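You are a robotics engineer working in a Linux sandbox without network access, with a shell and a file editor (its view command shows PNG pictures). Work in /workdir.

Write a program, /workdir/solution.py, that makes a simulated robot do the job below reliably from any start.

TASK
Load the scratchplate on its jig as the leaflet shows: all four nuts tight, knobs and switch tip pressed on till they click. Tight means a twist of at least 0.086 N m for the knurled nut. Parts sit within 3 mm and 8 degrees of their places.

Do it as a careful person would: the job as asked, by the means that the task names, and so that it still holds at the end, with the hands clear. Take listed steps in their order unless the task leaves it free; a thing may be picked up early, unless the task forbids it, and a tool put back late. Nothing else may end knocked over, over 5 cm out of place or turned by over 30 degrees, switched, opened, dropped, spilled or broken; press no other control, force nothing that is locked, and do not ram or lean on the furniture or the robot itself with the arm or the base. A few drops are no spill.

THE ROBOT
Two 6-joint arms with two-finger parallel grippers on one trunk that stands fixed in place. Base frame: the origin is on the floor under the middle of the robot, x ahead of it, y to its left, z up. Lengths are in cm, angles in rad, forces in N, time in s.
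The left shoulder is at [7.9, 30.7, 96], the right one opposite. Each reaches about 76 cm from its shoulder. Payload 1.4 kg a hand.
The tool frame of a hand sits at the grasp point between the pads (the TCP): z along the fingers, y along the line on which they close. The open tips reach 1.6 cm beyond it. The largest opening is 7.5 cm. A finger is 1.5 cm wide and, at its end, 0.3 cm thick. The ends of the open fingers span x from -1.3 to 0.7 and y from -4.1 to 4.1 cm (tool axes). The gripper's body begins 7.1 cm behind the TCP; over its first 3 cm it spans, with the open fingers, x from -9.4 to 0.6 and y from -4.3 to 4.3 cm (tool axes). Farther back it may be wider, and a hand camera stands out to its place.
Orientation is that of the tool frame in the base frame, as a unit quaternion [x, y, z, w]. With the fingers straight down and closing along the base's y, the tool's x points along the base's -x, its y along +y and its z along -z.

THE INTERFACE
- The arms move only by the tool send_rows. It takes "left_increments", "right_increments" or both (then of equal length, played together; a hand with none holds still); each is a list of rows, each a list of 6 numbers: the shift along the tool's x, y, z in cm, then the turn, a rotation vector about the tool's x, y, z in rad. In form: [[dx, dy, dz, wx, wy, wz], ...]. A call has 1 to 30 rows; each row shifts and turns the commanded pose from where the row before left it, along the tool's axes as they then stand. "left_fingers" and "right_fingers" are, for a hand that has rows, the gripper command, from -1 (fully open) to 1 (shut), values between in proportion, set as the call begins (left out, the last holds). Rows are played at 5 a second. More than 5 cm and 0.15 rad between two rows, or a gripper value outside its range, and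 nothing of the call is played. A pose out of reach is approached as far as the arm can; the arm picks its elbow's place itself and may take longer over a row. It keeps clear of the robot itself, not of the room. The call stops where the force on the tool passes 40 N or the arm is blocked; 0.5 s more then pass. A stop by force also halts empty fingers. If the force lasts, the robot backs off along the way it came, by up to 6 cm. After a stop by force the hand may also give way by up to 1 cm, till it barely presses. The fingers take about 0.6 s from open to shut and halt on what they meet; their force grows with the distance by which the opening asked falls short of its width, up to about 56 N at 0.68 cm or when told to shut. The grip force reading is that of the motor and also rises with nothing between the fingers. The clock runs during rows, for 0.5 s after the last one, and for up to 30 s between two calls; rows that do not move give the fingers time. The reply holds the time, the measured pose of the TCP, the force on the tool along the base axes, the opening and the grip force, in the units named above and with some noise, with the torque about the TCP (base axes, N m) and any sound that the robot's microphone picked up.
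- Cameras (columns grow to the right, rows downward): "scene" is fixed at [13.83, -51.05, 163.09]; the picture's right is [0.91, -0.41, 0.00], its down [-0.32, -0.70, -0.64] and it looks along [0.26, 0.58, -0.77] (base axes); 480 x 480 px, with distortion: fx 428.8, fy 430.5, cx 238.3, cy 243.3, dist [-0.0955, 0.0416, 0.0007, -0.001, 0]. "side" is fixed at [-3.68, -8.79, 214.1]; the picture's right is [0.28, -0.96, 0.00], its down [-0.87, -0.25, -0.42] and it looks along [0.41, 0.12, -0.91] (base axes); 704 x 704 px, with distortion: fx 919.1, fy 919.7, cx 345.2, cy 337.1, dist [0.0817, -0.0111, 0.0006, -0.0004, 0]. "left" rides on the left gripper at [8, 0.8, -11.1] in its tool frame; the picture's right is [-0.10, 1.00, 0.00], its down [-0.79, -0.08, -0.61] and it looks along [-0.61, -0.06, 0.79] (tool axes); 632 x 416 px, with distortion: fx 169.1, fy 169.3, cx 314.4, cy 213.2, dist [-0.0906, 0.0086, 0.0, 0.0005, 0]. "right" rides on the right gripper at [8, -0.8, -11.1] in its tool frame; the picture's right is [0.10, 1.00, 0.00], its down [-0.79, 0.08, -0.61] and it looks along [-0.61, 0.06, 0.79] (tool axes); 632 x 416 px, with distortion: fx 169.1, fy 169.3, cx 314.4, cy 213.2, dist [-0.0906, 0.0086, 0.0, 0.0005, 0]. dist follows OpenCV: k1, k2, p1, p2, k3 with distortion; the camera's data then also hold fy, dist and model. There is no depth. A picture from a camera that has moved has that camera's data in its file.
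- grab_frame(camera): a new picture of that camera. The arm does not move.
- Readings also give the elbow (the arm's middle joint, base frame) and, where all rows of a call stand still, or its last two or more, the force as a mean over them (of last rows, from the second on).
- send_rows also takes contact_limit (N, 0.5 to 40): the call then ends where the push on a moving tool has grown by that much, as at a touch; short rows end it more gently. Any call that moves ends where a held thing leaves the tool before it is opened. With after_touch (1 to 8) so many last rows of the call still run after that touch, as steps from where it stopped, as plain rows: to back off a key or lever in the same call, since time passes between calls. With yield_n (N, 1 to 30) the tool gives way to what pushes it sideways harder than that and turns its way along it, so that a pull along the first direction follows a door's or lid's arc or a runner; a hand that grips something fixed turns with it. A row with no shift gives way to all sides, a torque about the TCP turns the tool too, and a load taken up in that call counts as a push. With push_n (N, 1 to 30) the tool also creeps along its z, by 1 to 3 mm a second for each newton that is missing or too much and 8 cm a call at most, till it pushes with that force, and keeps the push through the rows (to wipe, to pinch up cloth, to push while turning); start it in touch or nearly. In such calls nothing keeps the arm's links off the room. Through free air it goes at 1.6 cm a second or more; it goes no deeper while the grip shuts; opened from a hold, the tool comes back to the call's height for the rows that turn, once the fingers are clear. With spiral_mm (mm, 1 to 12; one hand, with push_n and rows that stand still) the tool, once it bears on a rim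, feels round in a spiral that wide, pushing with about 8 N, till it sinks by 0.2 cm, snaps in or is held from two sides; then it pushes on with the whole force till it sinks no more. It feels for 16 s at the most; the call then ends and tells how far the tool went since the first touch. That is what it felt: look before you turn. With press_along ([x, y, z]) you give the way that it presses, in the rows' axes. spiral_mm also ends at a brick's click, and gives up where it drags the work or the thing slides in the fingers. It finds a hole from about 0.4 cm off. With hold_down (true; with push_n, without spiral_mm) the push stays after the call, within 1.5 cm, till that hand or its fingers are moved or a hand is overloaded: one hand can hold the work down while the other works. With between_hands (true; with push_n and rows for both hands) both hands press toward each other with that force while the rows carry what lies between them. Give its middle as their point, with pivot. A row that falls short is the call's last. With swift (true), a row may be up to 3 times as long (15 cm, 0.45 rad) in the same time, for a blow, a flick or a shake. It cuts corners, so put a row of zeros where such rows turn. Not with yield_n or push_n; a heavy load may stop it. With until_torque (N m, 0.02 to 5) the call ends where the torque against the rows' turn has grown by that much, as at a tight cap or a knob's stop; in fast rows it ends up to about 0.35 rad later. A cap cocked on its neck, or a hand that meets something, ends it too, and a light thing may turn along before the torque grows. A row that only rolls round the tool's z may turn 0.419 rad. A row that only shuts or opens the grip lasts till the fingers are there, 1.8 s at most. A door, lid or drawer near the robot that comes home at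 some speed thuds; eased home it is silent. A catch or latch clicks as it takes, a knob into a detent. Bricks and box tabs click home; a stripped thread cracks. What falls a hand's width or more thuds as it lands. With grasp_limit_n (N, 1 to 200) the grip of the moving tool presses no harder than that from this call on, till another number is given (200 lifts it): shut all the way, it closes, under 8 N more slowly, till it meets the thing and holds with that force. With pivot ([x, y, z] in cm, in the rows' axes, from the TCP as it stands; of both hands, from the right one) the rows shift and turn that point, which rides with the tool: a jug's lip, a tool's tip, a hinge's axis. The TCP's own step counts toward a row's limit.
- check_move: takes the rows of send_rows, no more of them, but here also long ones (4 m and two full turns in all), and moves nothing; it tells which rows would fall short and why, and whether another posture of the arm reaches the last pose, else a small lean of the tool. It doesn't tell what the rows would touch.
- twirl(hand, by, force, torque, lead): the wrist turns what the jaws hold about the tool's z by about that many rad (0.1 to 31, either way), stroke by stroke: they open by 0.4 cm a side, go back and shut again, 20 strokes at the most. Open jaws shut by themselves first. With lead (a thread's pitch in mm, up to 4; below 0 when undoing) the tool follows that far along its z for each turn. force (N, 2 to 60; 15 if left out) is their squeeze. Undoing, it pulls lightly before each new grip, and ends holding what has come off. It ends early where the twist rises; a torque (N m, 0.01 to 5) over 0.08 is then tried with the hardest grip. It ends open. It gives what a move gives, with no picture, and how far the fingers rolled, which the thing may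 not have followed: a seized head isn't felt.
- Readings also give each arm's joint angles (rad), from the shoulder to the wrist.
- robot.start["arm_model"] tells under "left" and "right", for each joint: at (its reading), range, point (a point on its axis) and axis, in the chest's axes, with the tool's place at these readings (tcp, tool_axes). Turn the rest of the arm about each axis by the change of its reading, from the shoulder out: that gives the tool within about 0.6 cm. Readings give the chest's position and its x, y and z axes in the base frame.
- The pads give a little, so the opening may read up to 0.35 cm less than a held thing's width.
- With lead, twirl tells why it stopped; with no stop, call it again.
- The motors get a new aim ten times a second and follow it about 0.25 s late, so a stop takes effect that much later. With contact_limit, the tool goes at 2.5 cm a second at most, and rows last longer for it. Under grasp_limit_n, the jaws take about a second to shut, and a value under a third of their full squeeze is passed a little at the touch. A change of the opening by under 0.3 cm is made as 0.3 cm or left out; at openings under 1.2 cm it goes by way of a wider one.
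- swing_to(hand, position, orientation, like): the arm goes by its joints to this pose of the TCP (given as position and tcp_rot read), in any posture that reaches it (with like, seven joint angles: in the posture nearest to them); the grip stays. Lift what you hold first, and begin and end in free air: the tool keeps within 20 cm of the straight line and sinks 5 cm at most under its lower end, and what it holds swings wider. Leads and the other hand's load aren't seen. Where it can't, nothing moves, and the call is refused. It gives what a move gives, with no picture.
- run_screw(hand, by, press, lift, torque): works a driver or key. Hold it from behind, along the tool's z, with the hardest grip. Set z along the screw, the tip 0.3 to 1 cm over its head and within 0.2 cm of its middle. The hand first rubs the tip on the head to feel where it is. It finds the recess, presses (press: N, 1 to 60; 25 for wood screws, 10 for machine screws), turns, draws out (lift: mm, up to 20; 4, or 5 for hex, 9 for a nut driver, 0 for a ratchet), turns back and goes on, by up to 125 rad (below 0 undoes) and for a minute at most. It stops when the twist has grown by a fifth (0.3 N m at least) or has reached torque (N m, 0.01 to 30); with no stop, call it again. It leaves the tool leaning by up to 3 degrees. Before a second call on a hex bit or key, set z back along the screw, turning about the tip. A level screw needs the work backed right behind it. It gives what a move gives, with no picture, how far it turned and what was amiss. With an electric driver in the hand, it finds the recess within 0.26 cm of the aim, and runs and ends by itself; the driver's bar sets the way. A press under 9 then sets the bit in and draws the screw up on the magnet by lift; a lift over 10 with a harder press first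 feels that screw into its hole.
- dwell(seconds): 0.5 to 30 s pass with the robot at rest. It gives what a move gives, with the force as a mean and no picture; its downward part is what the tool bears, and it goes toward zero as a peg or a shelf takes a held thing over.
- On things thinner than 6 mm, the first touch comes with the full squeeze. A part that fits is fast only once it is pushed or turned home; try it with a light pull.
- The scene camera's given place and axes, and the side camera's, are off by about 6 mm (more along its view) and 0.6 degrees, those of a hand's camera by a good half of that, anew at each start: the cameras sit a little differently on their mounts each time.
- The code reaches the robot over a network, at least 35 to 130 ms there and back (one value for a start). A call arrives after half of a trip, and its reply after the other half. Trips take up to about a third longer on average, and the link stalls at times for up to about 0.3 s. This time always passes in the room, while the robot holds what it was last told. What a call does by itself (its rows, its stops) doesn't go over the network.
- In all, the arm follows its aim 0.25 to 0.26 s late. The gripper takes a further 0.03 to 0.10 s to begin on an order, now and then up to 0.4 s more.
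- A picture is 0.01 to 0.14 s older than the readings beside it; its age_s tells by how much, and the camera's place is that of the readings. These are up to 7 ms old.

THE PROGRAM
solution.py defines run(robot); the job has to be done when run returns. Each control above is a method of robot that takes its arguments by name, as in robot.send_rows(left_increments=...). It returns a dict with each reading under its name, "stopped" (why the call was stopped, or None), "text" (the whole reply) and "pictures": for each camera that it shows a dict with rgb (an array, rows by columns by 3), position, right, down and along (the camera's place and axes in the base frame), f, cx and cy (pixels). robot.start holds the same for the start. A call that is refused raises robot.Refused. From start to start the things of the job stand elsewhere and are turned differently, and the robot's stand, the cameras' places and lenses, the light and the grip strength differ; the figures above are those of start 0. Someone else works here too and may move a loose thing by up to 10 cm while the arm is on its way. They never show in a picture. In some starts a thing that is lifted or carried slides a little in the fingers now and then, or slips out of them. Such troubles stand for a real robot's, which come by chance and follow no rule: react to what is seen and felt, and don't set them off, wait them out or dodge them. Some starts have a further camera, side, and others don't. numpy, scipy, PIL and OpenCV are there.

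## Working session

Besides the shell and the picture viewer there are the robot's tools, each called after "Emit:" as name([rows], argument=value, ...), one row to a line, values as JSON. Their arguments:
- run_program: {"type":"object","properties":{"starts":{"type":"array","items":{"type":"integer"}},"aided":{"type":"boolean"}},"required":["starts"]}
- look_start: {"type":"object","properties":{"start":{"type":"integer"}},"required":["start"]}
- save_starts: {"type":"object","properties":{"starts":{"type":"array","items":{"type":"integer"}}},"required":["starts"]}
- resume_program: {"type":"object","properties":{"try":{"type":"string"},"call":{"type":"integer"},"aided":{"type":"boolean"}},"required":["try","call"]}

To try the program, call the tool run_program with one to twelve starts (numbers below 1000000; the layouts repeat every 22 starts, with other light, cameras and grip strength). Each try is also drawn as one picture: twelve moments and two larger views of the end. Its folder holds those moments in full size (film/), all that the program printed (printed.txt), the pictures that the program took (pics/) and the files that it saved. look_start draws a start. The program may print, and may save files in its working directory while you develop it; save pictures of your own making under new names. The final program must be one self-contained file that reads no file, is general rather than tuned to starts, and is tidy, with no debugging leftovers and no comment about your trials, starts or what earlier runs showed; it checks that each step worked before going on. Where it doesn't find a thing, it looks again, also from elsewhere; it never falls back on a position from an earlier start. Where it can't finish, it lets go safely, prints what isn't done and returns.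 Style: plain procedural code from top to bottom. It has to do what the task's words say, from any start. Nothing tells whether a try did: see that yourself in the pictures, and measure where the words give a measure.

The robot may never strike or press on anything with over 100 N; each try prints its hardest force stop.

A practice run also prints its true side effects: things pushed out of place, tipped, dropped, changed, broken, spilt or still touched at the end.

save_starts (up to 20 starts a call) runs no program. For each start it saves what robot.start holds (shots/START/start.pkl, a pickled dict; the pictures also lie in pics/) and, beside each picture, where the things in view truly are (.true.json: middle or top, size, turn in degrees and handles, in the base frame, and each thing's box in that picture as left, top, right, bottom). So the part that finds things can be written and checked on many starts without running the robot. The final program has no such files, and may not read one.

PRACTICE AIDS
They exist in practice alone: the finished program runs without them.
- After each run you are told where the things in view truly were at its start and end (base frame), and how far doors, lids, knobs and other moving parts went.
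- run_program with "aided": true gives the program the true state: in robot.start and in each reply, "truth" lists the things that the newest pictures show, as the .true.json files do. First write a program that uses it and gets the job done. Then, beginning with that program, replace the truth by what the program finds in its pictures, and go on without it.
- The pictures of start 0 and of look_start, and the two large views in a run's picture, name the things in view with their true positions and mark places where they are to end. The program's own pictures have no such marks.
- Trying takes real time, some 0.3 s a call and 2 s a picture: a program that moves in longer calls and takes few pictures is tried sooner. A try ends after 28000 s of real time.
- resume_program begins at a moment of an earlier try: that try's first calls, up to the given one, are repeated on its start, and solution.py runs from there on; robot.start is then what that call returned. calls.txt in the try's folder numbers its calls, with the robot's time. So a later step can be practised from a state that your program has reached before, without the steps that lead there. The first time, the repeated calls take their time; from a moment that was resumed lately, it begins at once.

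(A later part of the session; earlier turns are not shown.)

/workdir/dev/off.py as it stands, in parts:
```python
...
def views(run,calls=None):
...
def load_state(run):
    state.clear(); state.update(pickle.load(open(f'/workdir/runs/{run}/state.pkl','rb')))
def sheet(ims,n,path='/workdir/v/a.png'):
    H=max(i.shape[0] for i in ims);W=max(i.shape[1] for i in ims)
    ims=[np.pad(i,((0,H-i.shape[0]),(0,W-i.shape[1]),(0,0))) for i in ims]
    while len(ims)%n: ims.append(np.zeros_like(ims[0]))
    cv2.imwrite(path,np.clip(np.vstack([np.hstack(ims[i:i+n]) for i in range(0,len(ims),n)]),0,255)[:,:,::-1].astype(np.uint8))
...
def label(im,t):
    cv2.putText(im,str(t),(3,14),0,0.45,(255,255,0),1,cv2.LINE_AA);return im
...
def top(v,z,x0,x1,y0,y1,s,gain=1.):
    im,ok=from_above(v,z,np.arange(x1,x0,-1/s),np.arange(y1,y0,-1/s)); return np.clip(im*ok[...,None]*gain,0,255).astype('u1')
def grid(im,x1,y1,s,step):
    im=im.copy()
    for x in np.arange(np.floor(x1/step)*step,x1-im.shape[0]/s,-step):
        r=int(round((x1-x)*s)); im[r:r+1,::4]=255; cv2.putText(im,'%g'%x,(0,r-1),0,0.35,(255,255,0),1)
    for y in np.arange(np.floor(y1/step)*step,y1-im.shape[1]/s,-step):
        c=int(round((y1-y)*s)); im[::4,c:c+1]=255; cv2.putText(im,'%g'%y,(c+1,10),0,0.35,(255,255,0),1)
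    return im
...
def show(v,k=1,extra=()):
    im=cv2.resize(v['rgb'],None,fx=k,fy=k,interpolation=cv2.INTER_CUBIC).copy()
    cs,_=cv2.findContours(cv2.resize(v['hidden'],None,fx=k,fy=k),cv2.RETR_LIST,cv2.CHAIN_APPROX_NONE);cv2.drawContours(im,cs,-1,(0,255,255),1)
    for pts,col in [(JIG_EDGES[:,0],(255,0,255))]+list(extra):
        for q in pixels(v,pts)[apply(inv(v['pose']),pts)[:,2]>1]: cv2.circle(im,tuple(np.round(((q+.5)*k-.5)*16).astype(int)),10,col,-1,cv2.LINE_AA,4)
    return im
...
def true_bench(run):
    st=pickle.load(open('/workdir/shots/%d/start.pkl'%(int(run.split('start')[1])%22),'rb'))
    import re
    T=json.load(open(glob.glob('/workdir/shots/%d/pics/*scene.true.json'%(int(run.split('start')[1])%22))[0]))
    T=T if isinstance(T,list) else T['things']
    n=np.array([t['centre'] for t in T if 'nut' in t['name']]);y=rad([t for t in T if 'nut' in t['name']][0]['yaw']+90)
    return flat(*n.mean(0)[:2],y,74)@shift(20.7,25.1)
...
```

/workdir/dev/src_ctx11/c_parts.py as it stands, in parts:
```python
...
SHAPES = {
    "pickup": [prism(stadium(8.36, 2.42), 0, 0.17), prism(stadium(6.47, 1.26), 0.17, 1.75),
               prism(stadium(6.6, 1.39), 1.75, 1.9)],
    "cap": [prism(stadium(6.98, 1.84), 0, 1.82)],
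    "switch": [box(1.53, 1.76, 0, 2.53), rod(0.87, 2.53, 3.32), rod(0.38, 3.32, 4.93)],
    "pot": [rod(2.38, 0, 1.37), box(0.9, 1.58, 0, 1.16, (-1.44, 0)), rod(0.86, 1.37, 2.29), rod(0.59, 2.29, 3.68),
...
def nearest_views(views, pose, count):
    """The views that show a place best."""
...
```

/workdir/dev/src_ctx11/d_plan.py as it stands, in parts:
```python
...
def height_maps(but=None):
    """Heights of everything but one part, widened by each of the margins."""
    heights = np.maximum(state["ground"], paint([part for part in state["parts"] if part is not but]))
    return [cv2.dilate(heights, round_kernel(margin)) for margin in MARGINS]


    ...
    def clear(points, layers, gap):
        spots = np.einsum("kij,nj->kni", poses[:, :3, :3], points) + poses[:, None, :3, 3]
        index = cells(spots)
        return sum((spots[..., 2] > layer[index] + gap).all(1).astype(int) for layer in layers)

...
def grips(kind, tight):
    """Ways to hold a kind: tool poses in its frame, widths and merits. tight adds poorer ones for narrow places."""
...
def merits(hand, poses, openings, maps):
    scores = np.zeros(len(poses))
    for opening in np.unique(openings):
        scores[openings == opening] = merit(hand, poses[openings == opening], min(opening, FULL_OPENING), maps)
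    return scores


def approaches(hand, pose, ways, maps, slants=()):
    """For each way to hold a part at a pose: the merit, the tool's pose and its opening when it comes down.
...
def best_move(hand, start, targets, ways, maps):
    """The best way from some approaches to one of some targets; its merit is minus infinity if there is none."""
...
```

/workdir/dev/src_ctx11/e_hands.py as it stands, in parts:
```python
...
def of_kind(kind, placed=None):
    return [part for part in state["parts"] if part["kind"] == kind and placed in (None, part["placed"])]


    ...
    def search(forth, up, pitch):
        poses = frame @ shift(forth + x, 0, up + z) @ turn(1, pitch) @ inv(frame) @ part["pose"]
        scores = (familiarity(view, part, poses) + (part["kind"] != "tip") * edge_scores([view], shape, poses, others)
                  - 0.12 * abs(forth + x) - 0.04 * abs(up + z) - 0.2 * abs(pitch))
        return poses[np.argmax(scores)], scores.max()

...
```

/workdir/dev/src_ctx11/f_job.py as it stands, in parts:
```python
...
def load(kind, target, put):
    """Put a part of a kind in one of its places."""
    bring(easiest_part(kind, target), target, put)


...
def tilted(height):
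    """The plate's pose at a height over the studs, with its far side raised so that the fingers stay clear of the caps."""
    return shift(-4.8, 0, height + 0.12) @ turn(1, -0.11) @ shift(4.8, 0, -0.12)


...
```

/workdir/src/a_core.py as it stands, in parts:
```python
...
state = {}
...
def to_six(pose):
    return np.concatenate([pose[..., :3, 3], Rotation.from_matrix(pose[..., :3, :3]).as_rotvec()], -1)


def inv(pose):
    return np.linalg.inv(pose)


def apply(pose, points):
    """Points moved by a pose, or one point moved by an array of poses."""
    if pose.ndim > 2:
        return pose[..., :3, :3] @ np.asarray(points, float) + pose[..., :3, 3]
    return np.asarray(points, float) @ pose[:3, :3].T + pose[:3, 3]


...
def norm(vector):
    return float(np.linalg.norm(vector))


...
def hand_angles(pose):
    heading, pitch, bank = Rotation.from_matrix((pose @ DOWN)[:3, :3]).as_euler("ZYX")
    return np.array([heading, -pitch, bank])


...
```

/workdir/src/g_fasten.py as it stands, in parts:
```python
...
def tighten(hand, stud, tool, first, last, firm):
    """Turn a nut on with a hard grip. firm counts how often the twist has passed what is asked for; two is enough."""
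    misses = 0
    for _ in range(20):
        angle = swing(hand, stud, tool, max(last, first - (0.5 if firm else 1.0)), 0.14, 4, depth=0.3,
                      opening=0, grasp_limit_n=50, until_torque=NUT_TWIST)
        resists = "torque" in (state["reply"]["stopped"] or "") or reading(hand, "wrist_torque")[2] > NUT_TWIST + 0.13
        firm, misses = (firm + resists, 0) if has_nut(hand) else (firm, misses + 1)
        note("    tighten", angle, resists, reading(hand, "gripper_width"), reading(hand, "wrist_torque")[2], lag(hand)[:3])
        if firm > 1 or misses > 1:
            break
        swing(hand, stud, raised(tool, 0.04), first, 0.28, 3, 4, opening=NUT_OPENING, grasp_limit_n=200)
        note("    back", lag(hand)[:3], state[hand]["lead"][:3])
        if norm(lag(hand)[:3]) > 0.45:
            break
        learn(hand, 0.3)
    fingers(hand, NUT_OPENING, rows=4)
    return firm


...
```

```bash
cd /workdir && sed -i 's/> NUT_TWIST + 0.13/> NUT_TWIST + 0.1/' src/g_fasten.py && cat dev/w27.py; for r in 030_start72 030_start90; do echo == $r; grep -n "plate\|laid\|knead" runs/$r/out.txt | sed -E "s/  +/ /g; s/\[ /[/g; s/ \]/]/g; s/([ [-])0\./\1./g; s/\('T', /T/; s/, /,/g" | cut -d: -f2- | cut -c1-170 | head -48; done
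```

```text
exec(open('dev/off.py').read())
ims=[]
for run,calls in (('030_start99',(290,294,296,298)),('030_start72',(323,325,327,329))):
    load_state(run)
    V=[v for v in views(run) if calls[0]<=v['call']<=calls[-1]]
    for v in V[-3:]:
        p=held_of(v);print(run,v['call'],apply(inv(p['pose']),v['pose'][:3,3]),hand_angles(v['tool']))
        ims.append(label(show(v,1,[(apply(p['pose'],SHAPES['plate'][:,0]),(0,255,0))]) if v is V[-1] else v['rgb'].copy(),v['call']))
sheet(ims,3)
== 030_start72
[309 585s] plan plate left True -1.316
[311 592s] pick plate left [.001 .95 -.]
[318 605s] plate .92 [-.079 -.123 6.509] [6.479 6.495 6.51 6.554] [-.003 -.023 -.007] (150,167) T[-.3,.1],-90.0,6,[6.3,8.3])
[321 611s] plate .903 [.135 .209 6.435] [6.39 6.398 6.406 6.548] [-.001 -.112 .003] (128,153) T[-.3,.4],-90.0,11,[5.9,9.3])
[324 615s] plate .924 [.092 -.001 6.194] [6.147 6.157 6.168 6.306] [-.002 -.107 .007] (124,152) T[-.4,.2],-90.0,11,[5.6,9.0])
[327 619s] plate .925 [.056 .019 6.219] [6.164 6.178 6.193 6.341] [-.003 -.113 .004] (124,153) T[-.5,.2],-90.0,11,[5.6,9.1])
[329 623s] plate .923 [.203 .107 5.143] [5.085 5.101 5.116 5.269] [-.003 -.115 .01] (79,147) T[-.5,.2],-90.0,11,[4.6,8.0])
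[332 627s] plate .935 [.296 -.087 4.879] [4.838 4.843 4.847 4.989] [-.001 -.115 .005] (85,147) T[-.5,.2],-91.0,11,[4.3,7.8])
[334 631s] plate .939 [.384 -.236 4.401] [4.312 4.346 4.38 4.568] [-.007 -.129 .] (61,144) T[-.5,.2],-91.0,12,[3.7,7.5])
[336 635s] plate .93 [.351 -.119 4.543] [4.437 4.481 4.525 4.729] [-.01 -.134 -.003] (55,144) T[-.7,.3],-91.0,12,[3.8,7.8])
[338 640s] plate .938 [.352 .039 4.662] [4.552 4.598 4.644 4.855] [-.01 -.138 .001] (63,144) T[-.7,.3],-91.0,13,[3.9,8.0])
[340 644s] plate .935 [.355 -.036 4.808] [4.675 4.735 4.795 5.025] [-.012 -.143 .002] (62,145) T[-.8,.3],-91.0,13,[3.9,8.1])
[342 648s] plate .943 [.378 -.197 4.868] [4.762 4.803 4.844 5.062] [-.009 -.149 -.012] (68,144) T[-.8,.3],-91.0,14,[4.0,8.3])
[344 652s] plate .928 [.495 -.011 4.874] [4.744 4.801 4.858 5.093] [-.012 -.15 -.003] (60,145) T[-.8,.3],-90.0,14,[4.0,8.4])
[346 656s] plate .937 [.425 -.092 5.017] [4.87 4.937 5.005 5.256] [-.014 -.155 -.005] (68,144) T[-.8,.3],-90.0,14,[4.1,8.6])
[348 661s] plate .92 [.45 -.111 5.038] [4.927 4.971 5.014 5.238] [-.01 -.152 -.013] (64,145) T[-.8,.4],-90.0,14,[4.2,8.6])
[350 665s] plate .936 [.55 -.261 4.923] [4.801 4.851 4.901 5.141] [-.011 -.159 -.013] (63,145) T[-.8,.4],-90.0,14,[4.0,8.6])
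[352 670s] plate .939 [.693 -.258 5.199] [5.016 5.107 5.199 5.476] [-.02 -.157 -.014] (69,144) T[-.7,.5],-90.0,14,[4.1,8.9])
[354 674s] plate .941 [.803 -.111 5.358] [5.108 5.243 5.379 5.703] [-.028 -.161 -.001] (75,142) T[-.8,.7],-90.0,16,[4.1,9.7])
[356 678s] plate .879 [1.259 -.633 4.619] [4.425 4.536 4.647 4.869] [-.024 -.095 -.019] (78,142) T[-.8,.7],-90.0,19,[3.9,10.1])
[358 685s] plate .328 [.344 -.291 7.041] [6.78 6.896 7.012 7.474] [-.028 -.294 -.024] (18,142) T[-1.5,.8],-90.0,38,[2.7,14.1])
[363 696s] laid .596 [-.052 -.041 .119 -.006 .002 -.005] [.1 .128 .156 .181 .07 .103 .136] T[.0,.2],-90.0,0,[3.6,3.8])
[363 696s] CK plate [.11 -.011 .157 -.002 .001 -.007]
== 030_start90
[347 657s] plan plate right False -2.552
[350 666s] pick plate right [.056 .8 .]
[357 676s] plate slid? .744 [-.06 .011 .015 . .001 .001] T[-.8,-27.7],-107.0,1,[1.6,2.2])
[361 683s] plan plate left True -2.222
[365 695s] pick plate left [-.3 .85 .]
[373 710s] plate .255 [.414 -.33 7.79] [7.434 7.675 7.916 8.136] [-.05 .013 .024] (100,116) T[-.3,.3],-92.0,8,[5.1,9.4])
[376 718s] plate slid? .365 [.684 .253 .179 .005 -.013 .017] T[-.7,-27.3],-109.0,4,[.4,2.7])
[380 728s] plan plate right False -2.738
[383 739s] pick plate right [-.281 .85 .]
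[384 739s] plan plate right False -2.075
[386 743s] pick plate right [-.27 .85 -.]
[387 743s] plan plate left True -1.804
[391 756s] pick plate left [-.283 .95 .]
[398 762s] plan plate left True -2.043
[399 769s] pick plate left [-.227 .95 -.]
[405 779s] plate .369 [1.242 .73 6.105] [5.572 5.927 6.281 6.639] [-.074 -.007 -.074] (117,148) T[.1,.2],-93.0,9,[4.9,9.6])
[407 786s] plate slid? .741 [-1.483 -.166 -1.495 .001 .14 .009] T[-1.7,-28.0],-100.0,12,[.9,4.7])
[411 797s] plan plate left True -.992
[413 801s] pick plate left [-.227 .95 .]
[414 801s] plan plate left True -1.495
[415 803s] pick plate left [-.177 .85 -.]
[422 814s] plate .527 [.061 .032 6.867] [6.833 6.834 6.834 6.967] [. -.111 .002] (93,97) T[.1,.3],-90.0,6,[6.4,8.4])
[425 820s] plate .533 [.043 -.036 6.202] [6.158 6.165 6.171 6.313] [-.001 -.113 .005] (89,95) T[.0,.2],-90.0,6,[5.7,7.7])
[427 826s] plate .494 [.109 .001 5.324] [5.311 5.297 5.283 5.403] [.003 -.112 .005] (50,57) T[.1,.3],-89.0,6,[4.8,6.9])
[430 832s] plate .474 [.039 -.145 4.758] [4.725 4.725 4.726 4.858] [-. -.11 -.] (51,54) T[.0,.1],-90.0,6,[4.3,6.3])
[432 838s] plate .429 [.028 .031 4.073] [4.034 4.037 4.041 4.18] [-.001 -.114 -.004] (42,49) T[.0,.2],-90.0,6,[3.6,5.6])
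[438 848s] laid .599 [.013 -.054 .044 -.002 -.007 -.008] [.001 .013 .024 .044 .042 .056 .069] T[.0,.2],-90.0,0,[3.6,3.8])
[438 848s] CK plate [-.025 -.12 -.06 .002 -. .002]
```

```bash
cd /workdir && cat > dev/w34.py <<'E'
import re,glob
for f in sorted(glob.glob('runs/02[34]_*/out.txt')+glob.glob('runs/030_*/out.txt')):
    s='';on=False
    for l in open(f).read().split('\n'):
        m=re.match(r'\[(\d+) (\d+)s\]\s+(.*)',l)
        if not m: continue
        t=m[3]
        if t.startswith('plan plate'): w=t.split();s+=' |%s%s%.1f'%(w[2][0],'F' if w[3]=='True' else 'm',float(w[4]))
        elif t.startswith('pick plate'): s+=' L%.2f'%float(t.split('[')[1].split()[1])
        elif t.startswith('plate slid'): s+=' s%d'%(100*float(t.split()[2]))
        elif t.startswith('plate '): s+=' %d'%(100*float(t.split()[1]))
        elif t.startswith('laid'): s+=' l'
        elif t.startswith('CK plate'): s+=' OK'
    n=int(f.split('start')[1].split('/')[0])
    if s: print(f[5:-8],n%22,s[:230])
E
python3 dev/w34.py
```

```text
023_start44 0  |lF-0.5 L0.75 66 61 59 61 66 55 55 l OK
023_start48 4  |lF-1.9 L0.95 88 87 87 81 83 88 87 85 87 87 88 87 85 89 s88 |lF-2.0 L0.95 |lF-1.5 L0.95 |lF-1.0 L0.95 62 60 58 58 64 68 l OK
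023_start64 20  |lF-0.9 L0.80 52 57 61 57 45 45 44 47 50 46 48 47 60 47 46 51 49 60 47 46 47 56 49 47 45 61 49 60 l l l l OK
024_start70 4  |lF-1.9 L0.95 87 89 90 87 88 88 90 86 84 82 82 81 83 83 s82 |lF-2.0 L0.95 |lF-1.6 L0.95 |lF-1.1 L0.95 81 90 88 87 90 87 85 81 81 78 77 81 80 79 s83 |lF-1.0 L0.95 |lF-0.9 L0.95 |lF-0.9 L0.90 51 57 56 59 63 70 45 l OK
024_start71 5  |lF-0.9 L0.90 66 62 63 64 63 65 67 l OK
024_start74 8  |lF-0.4 L0.60 62 61 59 59 52 l OK
024_start76 10  |lF-0.4 L0.70 59 57 58 61 56 55 56 54 56 57 59 56 55 55 54 61 59 60 62 61 56 58 58 54 55 55 60 49 l OK
024_start79 13  |rm-2.2 L0.80 s67 |lF-1.2 L0.95 66 67 65 64 64 71 l OK
024_start84 18  |lF-0.4 L0.60 64 65 62 64 62 l OK
024_start86 20  |lF-0.9 L0.85 72 68 70 69 67 l OK
024_start87 21  |lF-0.9 L0.85 62 65 64 66 65 l OK
030_start100 12  |lF-1.0 L0.95 58 57 59 60 64 71 l OK
030_start102 14  |lF-0.6 L0.85 63 63 61 57 51 54 54 55 l OK
030_start103 15  |lF-0.9 L0.90 56 60 56 56 55 l OK
030_start49 5  |lF-0.9 L0.90 57 57 60 60 60 l OK
030_start67 1  |rm-2.5 L0.70 s57 |lF-1.4 L0.95 87 89 89 90 90 90 90 89 90 95 55 l l OK
030_start72 6  |lF-1.3 L0.95 92 90 92 92 92 93 93 93 93 93 94 92 93 92 93 93 94 87 32 l OK
030_start74 8  |lF-0.4 L0.60 64 63 61 59 53 l OK
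030_start76 10  |lF-0.5 L0.70 56 56 57 58 49 l OK
030_start90 2  |rm-2.6 L0.80 s74 |lF-2.2 L0.85 25 s36 |rm-2.7 L0.85 |rm-2.1 L0.85 |lF-1.8 L0.95 |lF-2.0 L0.95 36 s74 |lF-1.0 L0.95 |lF-1.5 L0.85 52 53 49 47 42 l OK
030_start95 7  |lF-0.6 L0.90 57 57 79 79 89 87 89 88 91 90 89 93 92 95 s89 |lF-0.6 L0.90 |lF-0.6 L0.95 96 96 96 96 97 94 96 95 96 95 97 96 97 97 s78 |lF-0.6 L0.95 |lF-0.6 L0.95 |lF-0.6 L0.90 58 60 76 81 82 87 88 93 94 95 95 92 95 94 s92 |lF-0.6
030_start99 11  |rm-2.6 L0.90 s72 |lF-1.4 L0.95 62 64 62 61 94 95 94 94 93 95 94 94 94 90 92 89 85 85 86 85 85 82 92 94 96 98 l l l l l l OK
```

```bash
cd /workdir && cat > dev/w35.py <<'E'
exec(open('dev/off.py').read())
import re
seen=set()
for f in sorted(glob.glob('runs/030_*/out.txt'))+sorted(glob.glob('runs/02[34]_*/out.txt')):
    n=int(f.split('start')[1].split('/')[0])%22
    m=re.search(r'\[(\d+) \d+s\] CK switch',open(f).read())
    if not m or n in seen: continue
    seen.add(n);state.clear();state.update(pickle.load(open(f[:-7]+'ck%s.pkl'%m[1],'rb')))
    part=of_kind('plate')[0];maps=height_maps(part);ways=grips('plate',False);target=tilted(4.1)
    leans=np.array([hand_angles(w)[1] for w in ways[0]]).round(2)
    out=[]
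    for L in (0.6,0.7,0.75,0.8,0.85,0.9,0.95):
        w=[c[abs(leans-L)<0.01] for c in ways]
        st=approaches('left',part['pose'],w,maps)
        out.append('%5.1f(%4.1f)'%(best_move('left',st,[target],w,maps)['merit'],max(-9,merits('left',target@w[0],w[1]+0.6,maps).max())))
    print('%2d'%n,*out)
E
python3 dev/w35.py
```

```text
12  -inf( 0.0)  -inf( 0.0)  -inf( 0.0)  -inf( 0.0)  -2.4( 0.0)  -1.6( 0.0)  -1.0( 0.0)
14  -1.5( 0.0)  -0.7( 0.0)  -0.8( 0.0)  -0.8( 0.0)  -0.6( 0.0)  -0.6( 0.0)  -0.6( 0.0)
15  -inf( 0.0)  -inf( 0.0)  -inf( 0.0)  -1.5( 0.0)  -0.9( 0.0)  -0.9( 0.0)  -0.9( 0.0)
 5  -inf( 0.0)  -inf( 0.0)  -inf( 0.0)  -1.7( 0.0)  -1.1( 0.0)  -0.9( 0.0)  -0.9( 0.0)
 1  -inf( 0.0)  -inf( 0.0)  -inf( 0.0)  -inf( 0.0)  -inf( 0.0)  -inf( 0.0)  -inf( 0.0)
 6  -inf( 0.0)  -inf( 0.0)  -inf( 0.0)  -inf( 0.0)  -inf( 0.0)  -1.9( 0.0)  -1.3( 0.0)
 8  -0.4( 0.0)  -0.4( 0.0)  -0.5( 0.0)  -0.5( 0.0)  -0.6( 0.0)  -0.6( 0.0)  -0.8(-0.1)
10  -0.7( 0.0)  -0.5( 0.0)  -0.5( 0.0)  -0.5( 0.0)  -0.6( 0.0)  -0.6( 0.0)  -0.9( 0.0)
 2  -inf( 0.0)  -inf( 0.0)  -inf( 0.0)  -inf( 0.0)  -inf( 0.0)  -inf( 0.0)  -inf( 0.0)
 7  -inf( 0.0)  -0.8( 0.0)  -0.8( 0.0)  -0.8( 0.0)  -0.8( 0.0)  -0.6( 0.0)  -0.6( 0.0)
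11  -inf( 0.0)  -inf( 0.0)  -inf( 0.0)  -inf( 0.0)  -inf( 0.0)  -inf( 0.0)  -inf( 0.0)
 0  -0.7( 0.0)  -0.7( 0.0)  -0.5( 0.0)  -0.5( 0.0)  -0.6( 0.0)  -0.6( 0.0)  -0.6( 0.0)
 4  -inf( 0.0)  -inf( 0.0)  -inf( 0.0)  -inf( 0.0)  -inf( 0.0)  -inf( 0.0)  -1.9( 0.0)
20  -inf( 0.0)  -inf( 0.0)  -1.6( 0.0)  -0.9( 0.0)  -0.9( 0.0)  -0.9( 0.0)  -0.9( 0.0)
13  -inf( 0.0)  -inf( 0.0)  -inf( 0.0)  -inf( 0.0)  -inf( 0.0)  -inf( 0.0)  -inf( 0.0)
18  -0.4( 0.0)  -0.6( 0.0)  -0.9(-0.2)  -1.1(-0.4)  -1.4(-0.7)  -1.6(-0.8)  -1.8(-1.0)
21  -inf( 0.0)  -inf( 0.0)  -2.1( 0.0)  -1.3( 0.0)  -0.9( 0.0)  -0.9( 0.0)  -0.9( 0.0)
```

```bash
cd /workdir && cat > dev/w36.py <<'E'
exec(open('dev/off.py').read())
run='030_start90';load_state(run)
V=views(run)
print([v['call'] for v in V if 340<v['call']<440])
ims=[]
W=[v for v in V if v['call'] in (351,357,366,373,376,384,405,407,422)]
for v in W:
    p=[q for q in v['parts'] if q['kind']=='plate'][0]
    ims.append(label(show(v,1,[(apply(p['pose'],SHAPES['plate'][:,0]),(0,255,0))]) if v['call'] in(373,405) else v['rgb'].copy(),v['call']))
sheet(ims,3)
E
python3 dev/w36.py
```

```text
[341, 344, 351, 354, 357, 366, 369, 373, 376, 384, 387, 392, 395, 398, 400, 403, 405, 407, 414, 416, 419, 422, 425, 427, 430, 432, 438]
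```

View /workdir/v/a.png

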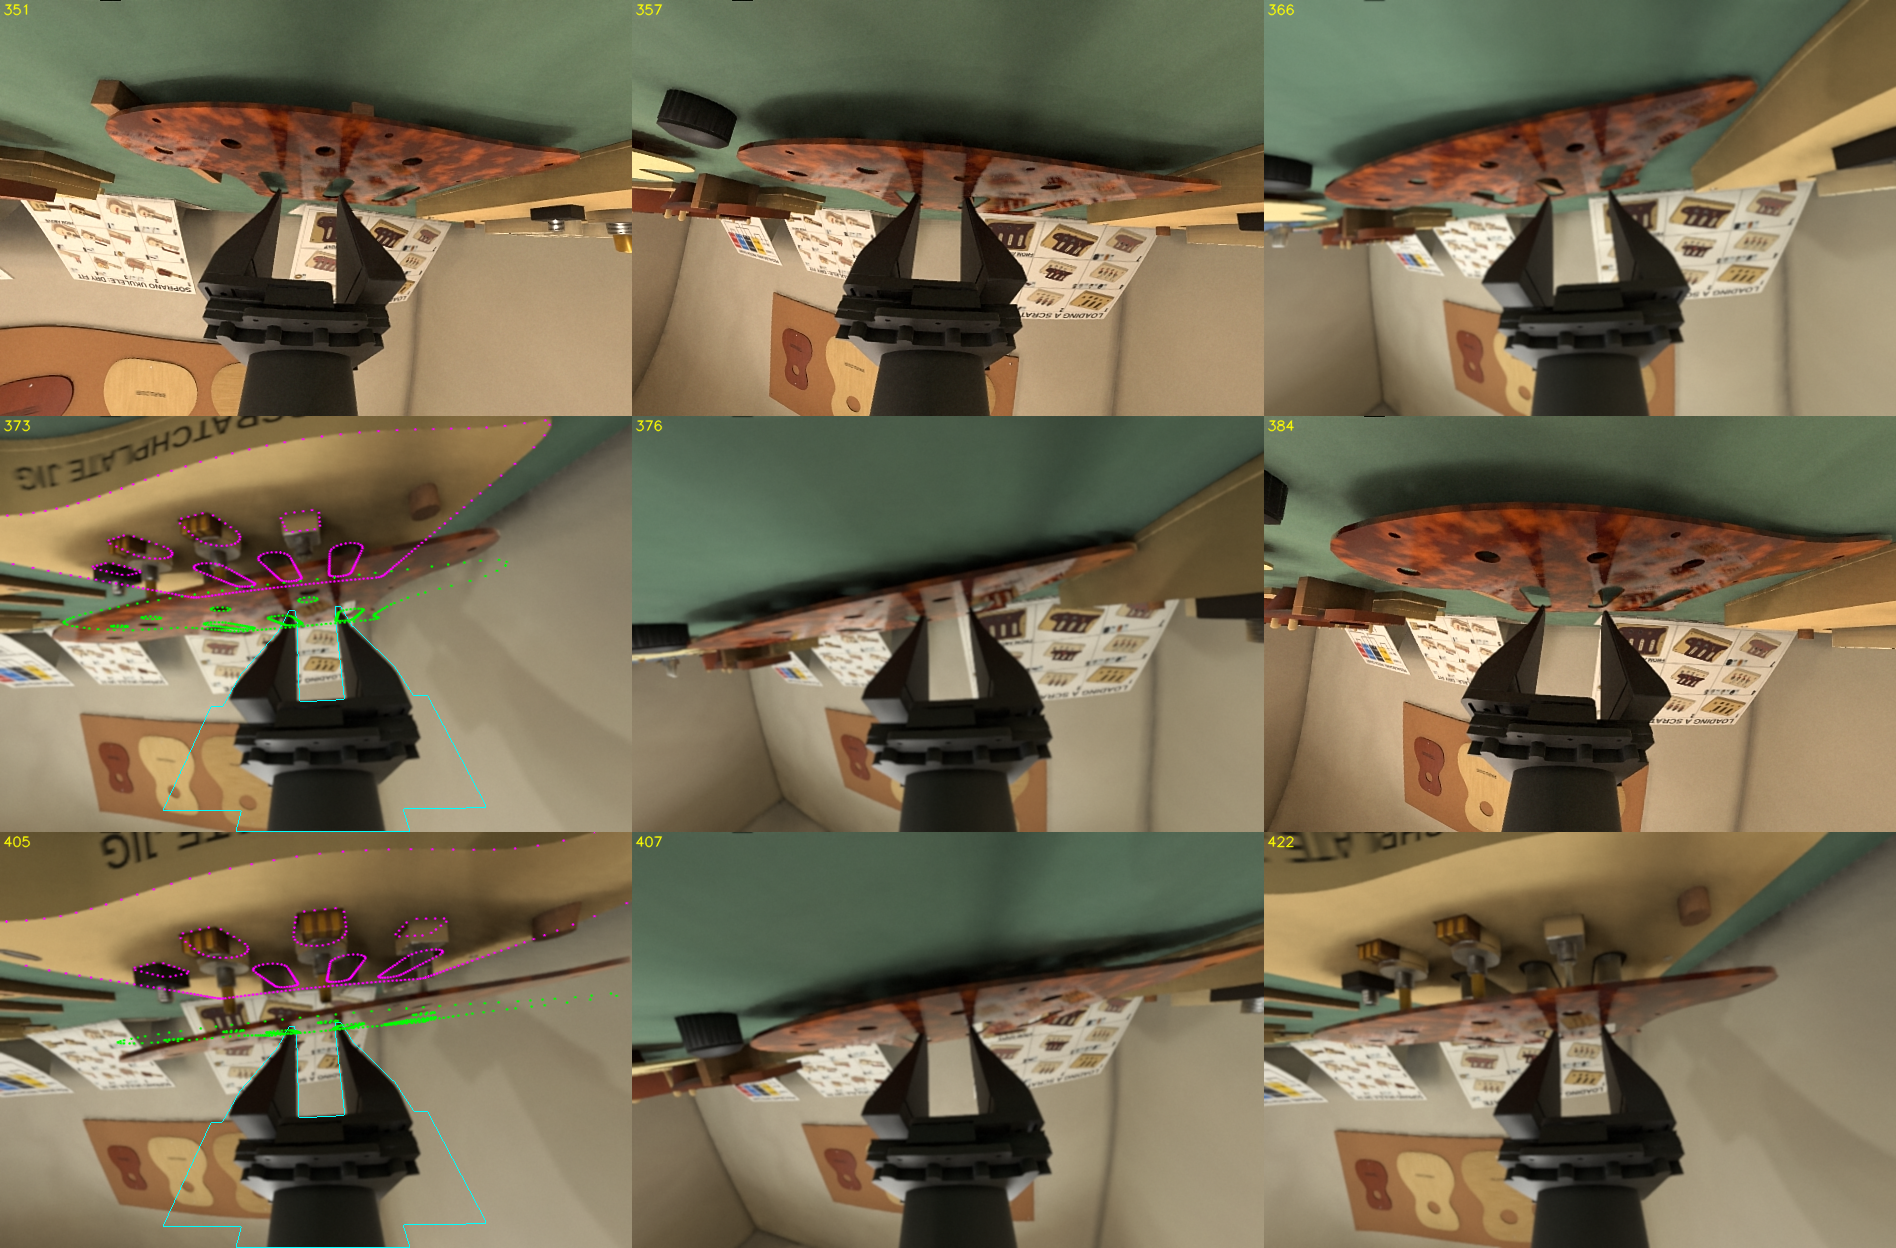

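View /workdir/runs/030_start90/film.png

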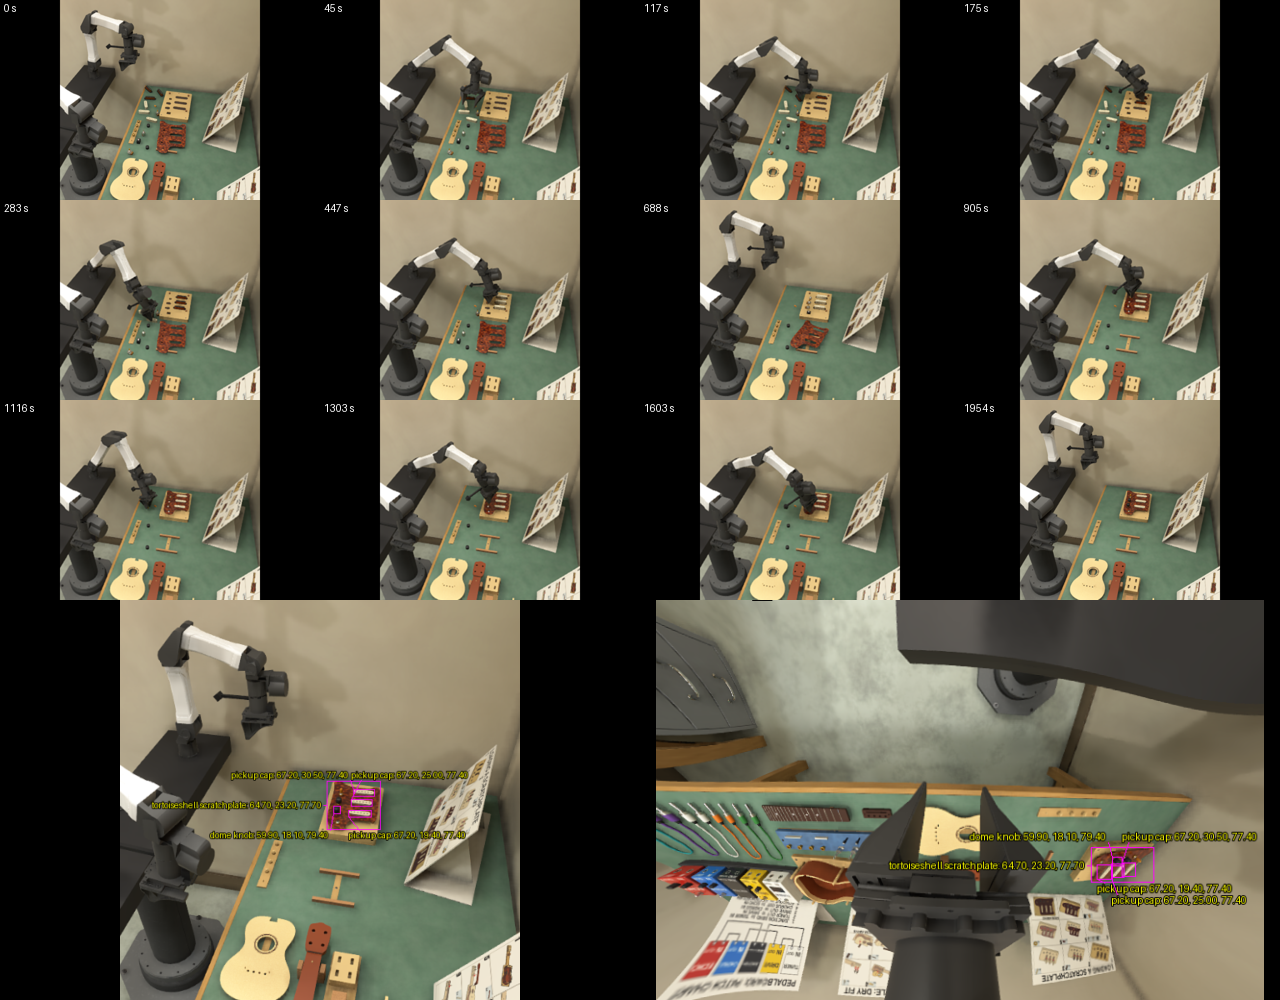

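```bash
cd /workdir && cat > dev/w37.py <<'E'
exec(open('dev/off.py').read())
ims=[]
for run in ('030_start90','030_start74','030_start100'):
    load_state(run)
    V=views(run)
    p0=[q for v in V for q in v['parts'] if q['kind']=='plate'][0]['pose']
    print(run,to_six(p0))
    late=[v for v in V if any(q['kind']=='plate' and q['placed'] for q in v['parts'])]
    v=nearest_views(late,p0,1)[0]
    im=top(v,1.2,-14,12,-42,-14,16,1.2)
    P=apply(p0,SHAPES['plate'][:,0])
    for q in P: cv2.circle(im,(int((-14-q[1])*16),int((12-q[0])*16)),1,(255,0,255),-1)
    ims.append(grid(im,12,-14,16,2))
sheet(ims,3)
E
python3 dev/w37.py
```

```text
030_start90 [  1.069 -28.08    1.2     0.     -0.      0.056]
030_start74 [  2.39  -30.863   1.2    -0.      0.     -0.125]
030_start100 [  1.648 -30.768   1.2    -0.     -0.     -0.064]
```

View /workdir/v/a.png

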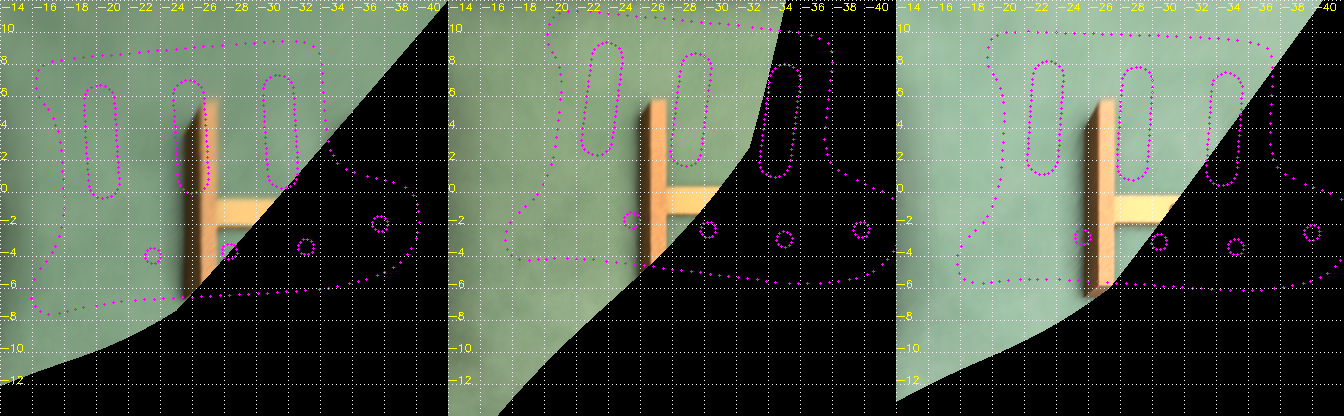

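```bash
cd /workdir && cat > dev/w38.py <<'E'
exec(open('dev/off.py').read())
for n in range(22):
    B=true_bench('x_start%d'%n)
    T=json.load(open(glob.glob('/workdir/shots/%d/pics/*scene.true.json'%n)[0]));T=T if isinstance(T,list) else T['things']
    t=[t for t in T if 'plate' in t['name']][0]
    print(n,apply(inv(B),t['centre'])[:2].round(1),t['yaw'],B[:2,3].round(1),end=' | ')
print()
for run in ('030_start90','030_start74','030_start100'):
    V=views(run);last=None
    for v in V:
        for q in v['parts']:
            if q['kind']=='plate' and (last is None or norm(q['pose']-last)>0.3) and q['pose'][1,3]<-20:
                last=q['pose'];print(run,v['call'],to_six(last))
E
python3 dev/w38.py
```

```text
0 [  0.  -31.8] -90.0 [59.8 33. ] | 1 [  0.  -31.8] -90.0 [64.8 23. ] | 2 [  1.  -27.9] -87.0 [64.8 23. ] | 3 [  0.  -31.8] -90.0 [54.8 23. ] | 4 [  0.  -31.8] -90.0 [64.8 23. ] | 5 [  0.  -31.8] -90.0 [59.8 23. ] | 6 [ -0.8 -31.9] -90.0 [64.8 23. ] | 7 [  0.  -31.8] -90.0 [59.8 28. ] | 8 [  2.3 -30.6] -97.0 [49.8 28. ] | 9 [  0.  -31.8] -90.0 [64.8 28. ] | 10 [  0.  -31.8] -90.0 [54.8 28. ] | 11 [  4.4 -31.7] -89.0 [64.8 23. ] | 12 [  1.5 -30.5] -94.0 [64.8 28. ] | 13 [  1.8 -30.7] -88.0 [64.8 23. ] | 14 [  1.7 -30.6] -92.0 [54.8 23. ] | 15 [  0.  -31.8] -90.0 [59.8 23. ] | 16 [  2.7 -30.9] -92.0 [54.8 28. ] | 17 [  0.  -31.8] -90.0 [54.8 33. ] | 18 [  6.4 -33.3] -37.0 [33.1 58.5] | 19 [  0.  -31.8] -90.0 [59.8 23. ] | 20 [ -1.9 -31.2] -90.0 [64.8 28. ] | 21 [  0.  -31.8] -90.0 [59.8 23. ] | 
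030_start90 45 [  1.069 -28.08    1.2     0.     -0.      0.056]
030_start90 357 [ -0.956 -28.165   1.863  -0.012   0.003  -0.298]
030_start90 366 [ -0.59  -28.024   1.2     0.      0.     -0.3  ]
030_start90 369 [ -0.16  -27.853   1.145   0.      0.001  -0.281]
030_start90 376 [ -0.155 -27.801   1.827  -0.002   0.003  -0.278]
030_start90 384 [  1.003 -27.943   1.2     0.      0.     -0.281]
030_start90 387 [  0.361 -27.892   1.2    -0.     -0.     -0.27 ]
030_start90 392 [ -0.132 -27.746   1.2     0.     -0.     -0.283]
030_start90 407 [ -0.364 -27.858   1.586  -0.001   0.009  -0.22 ]
030_start90 414 [ -1.745 -27.58    1.2     0.      0.     -0.227]
030_start90 416 [ -1.38  -28.088   1.2    -0.     -0.     -0.177]
030_start74 44 [  2.39  -30.863   1.2    -0.      0.     -0.125]
030_start100 44 [  1.648 -30.768   1.2    -0.     -0.     -0.064]
```

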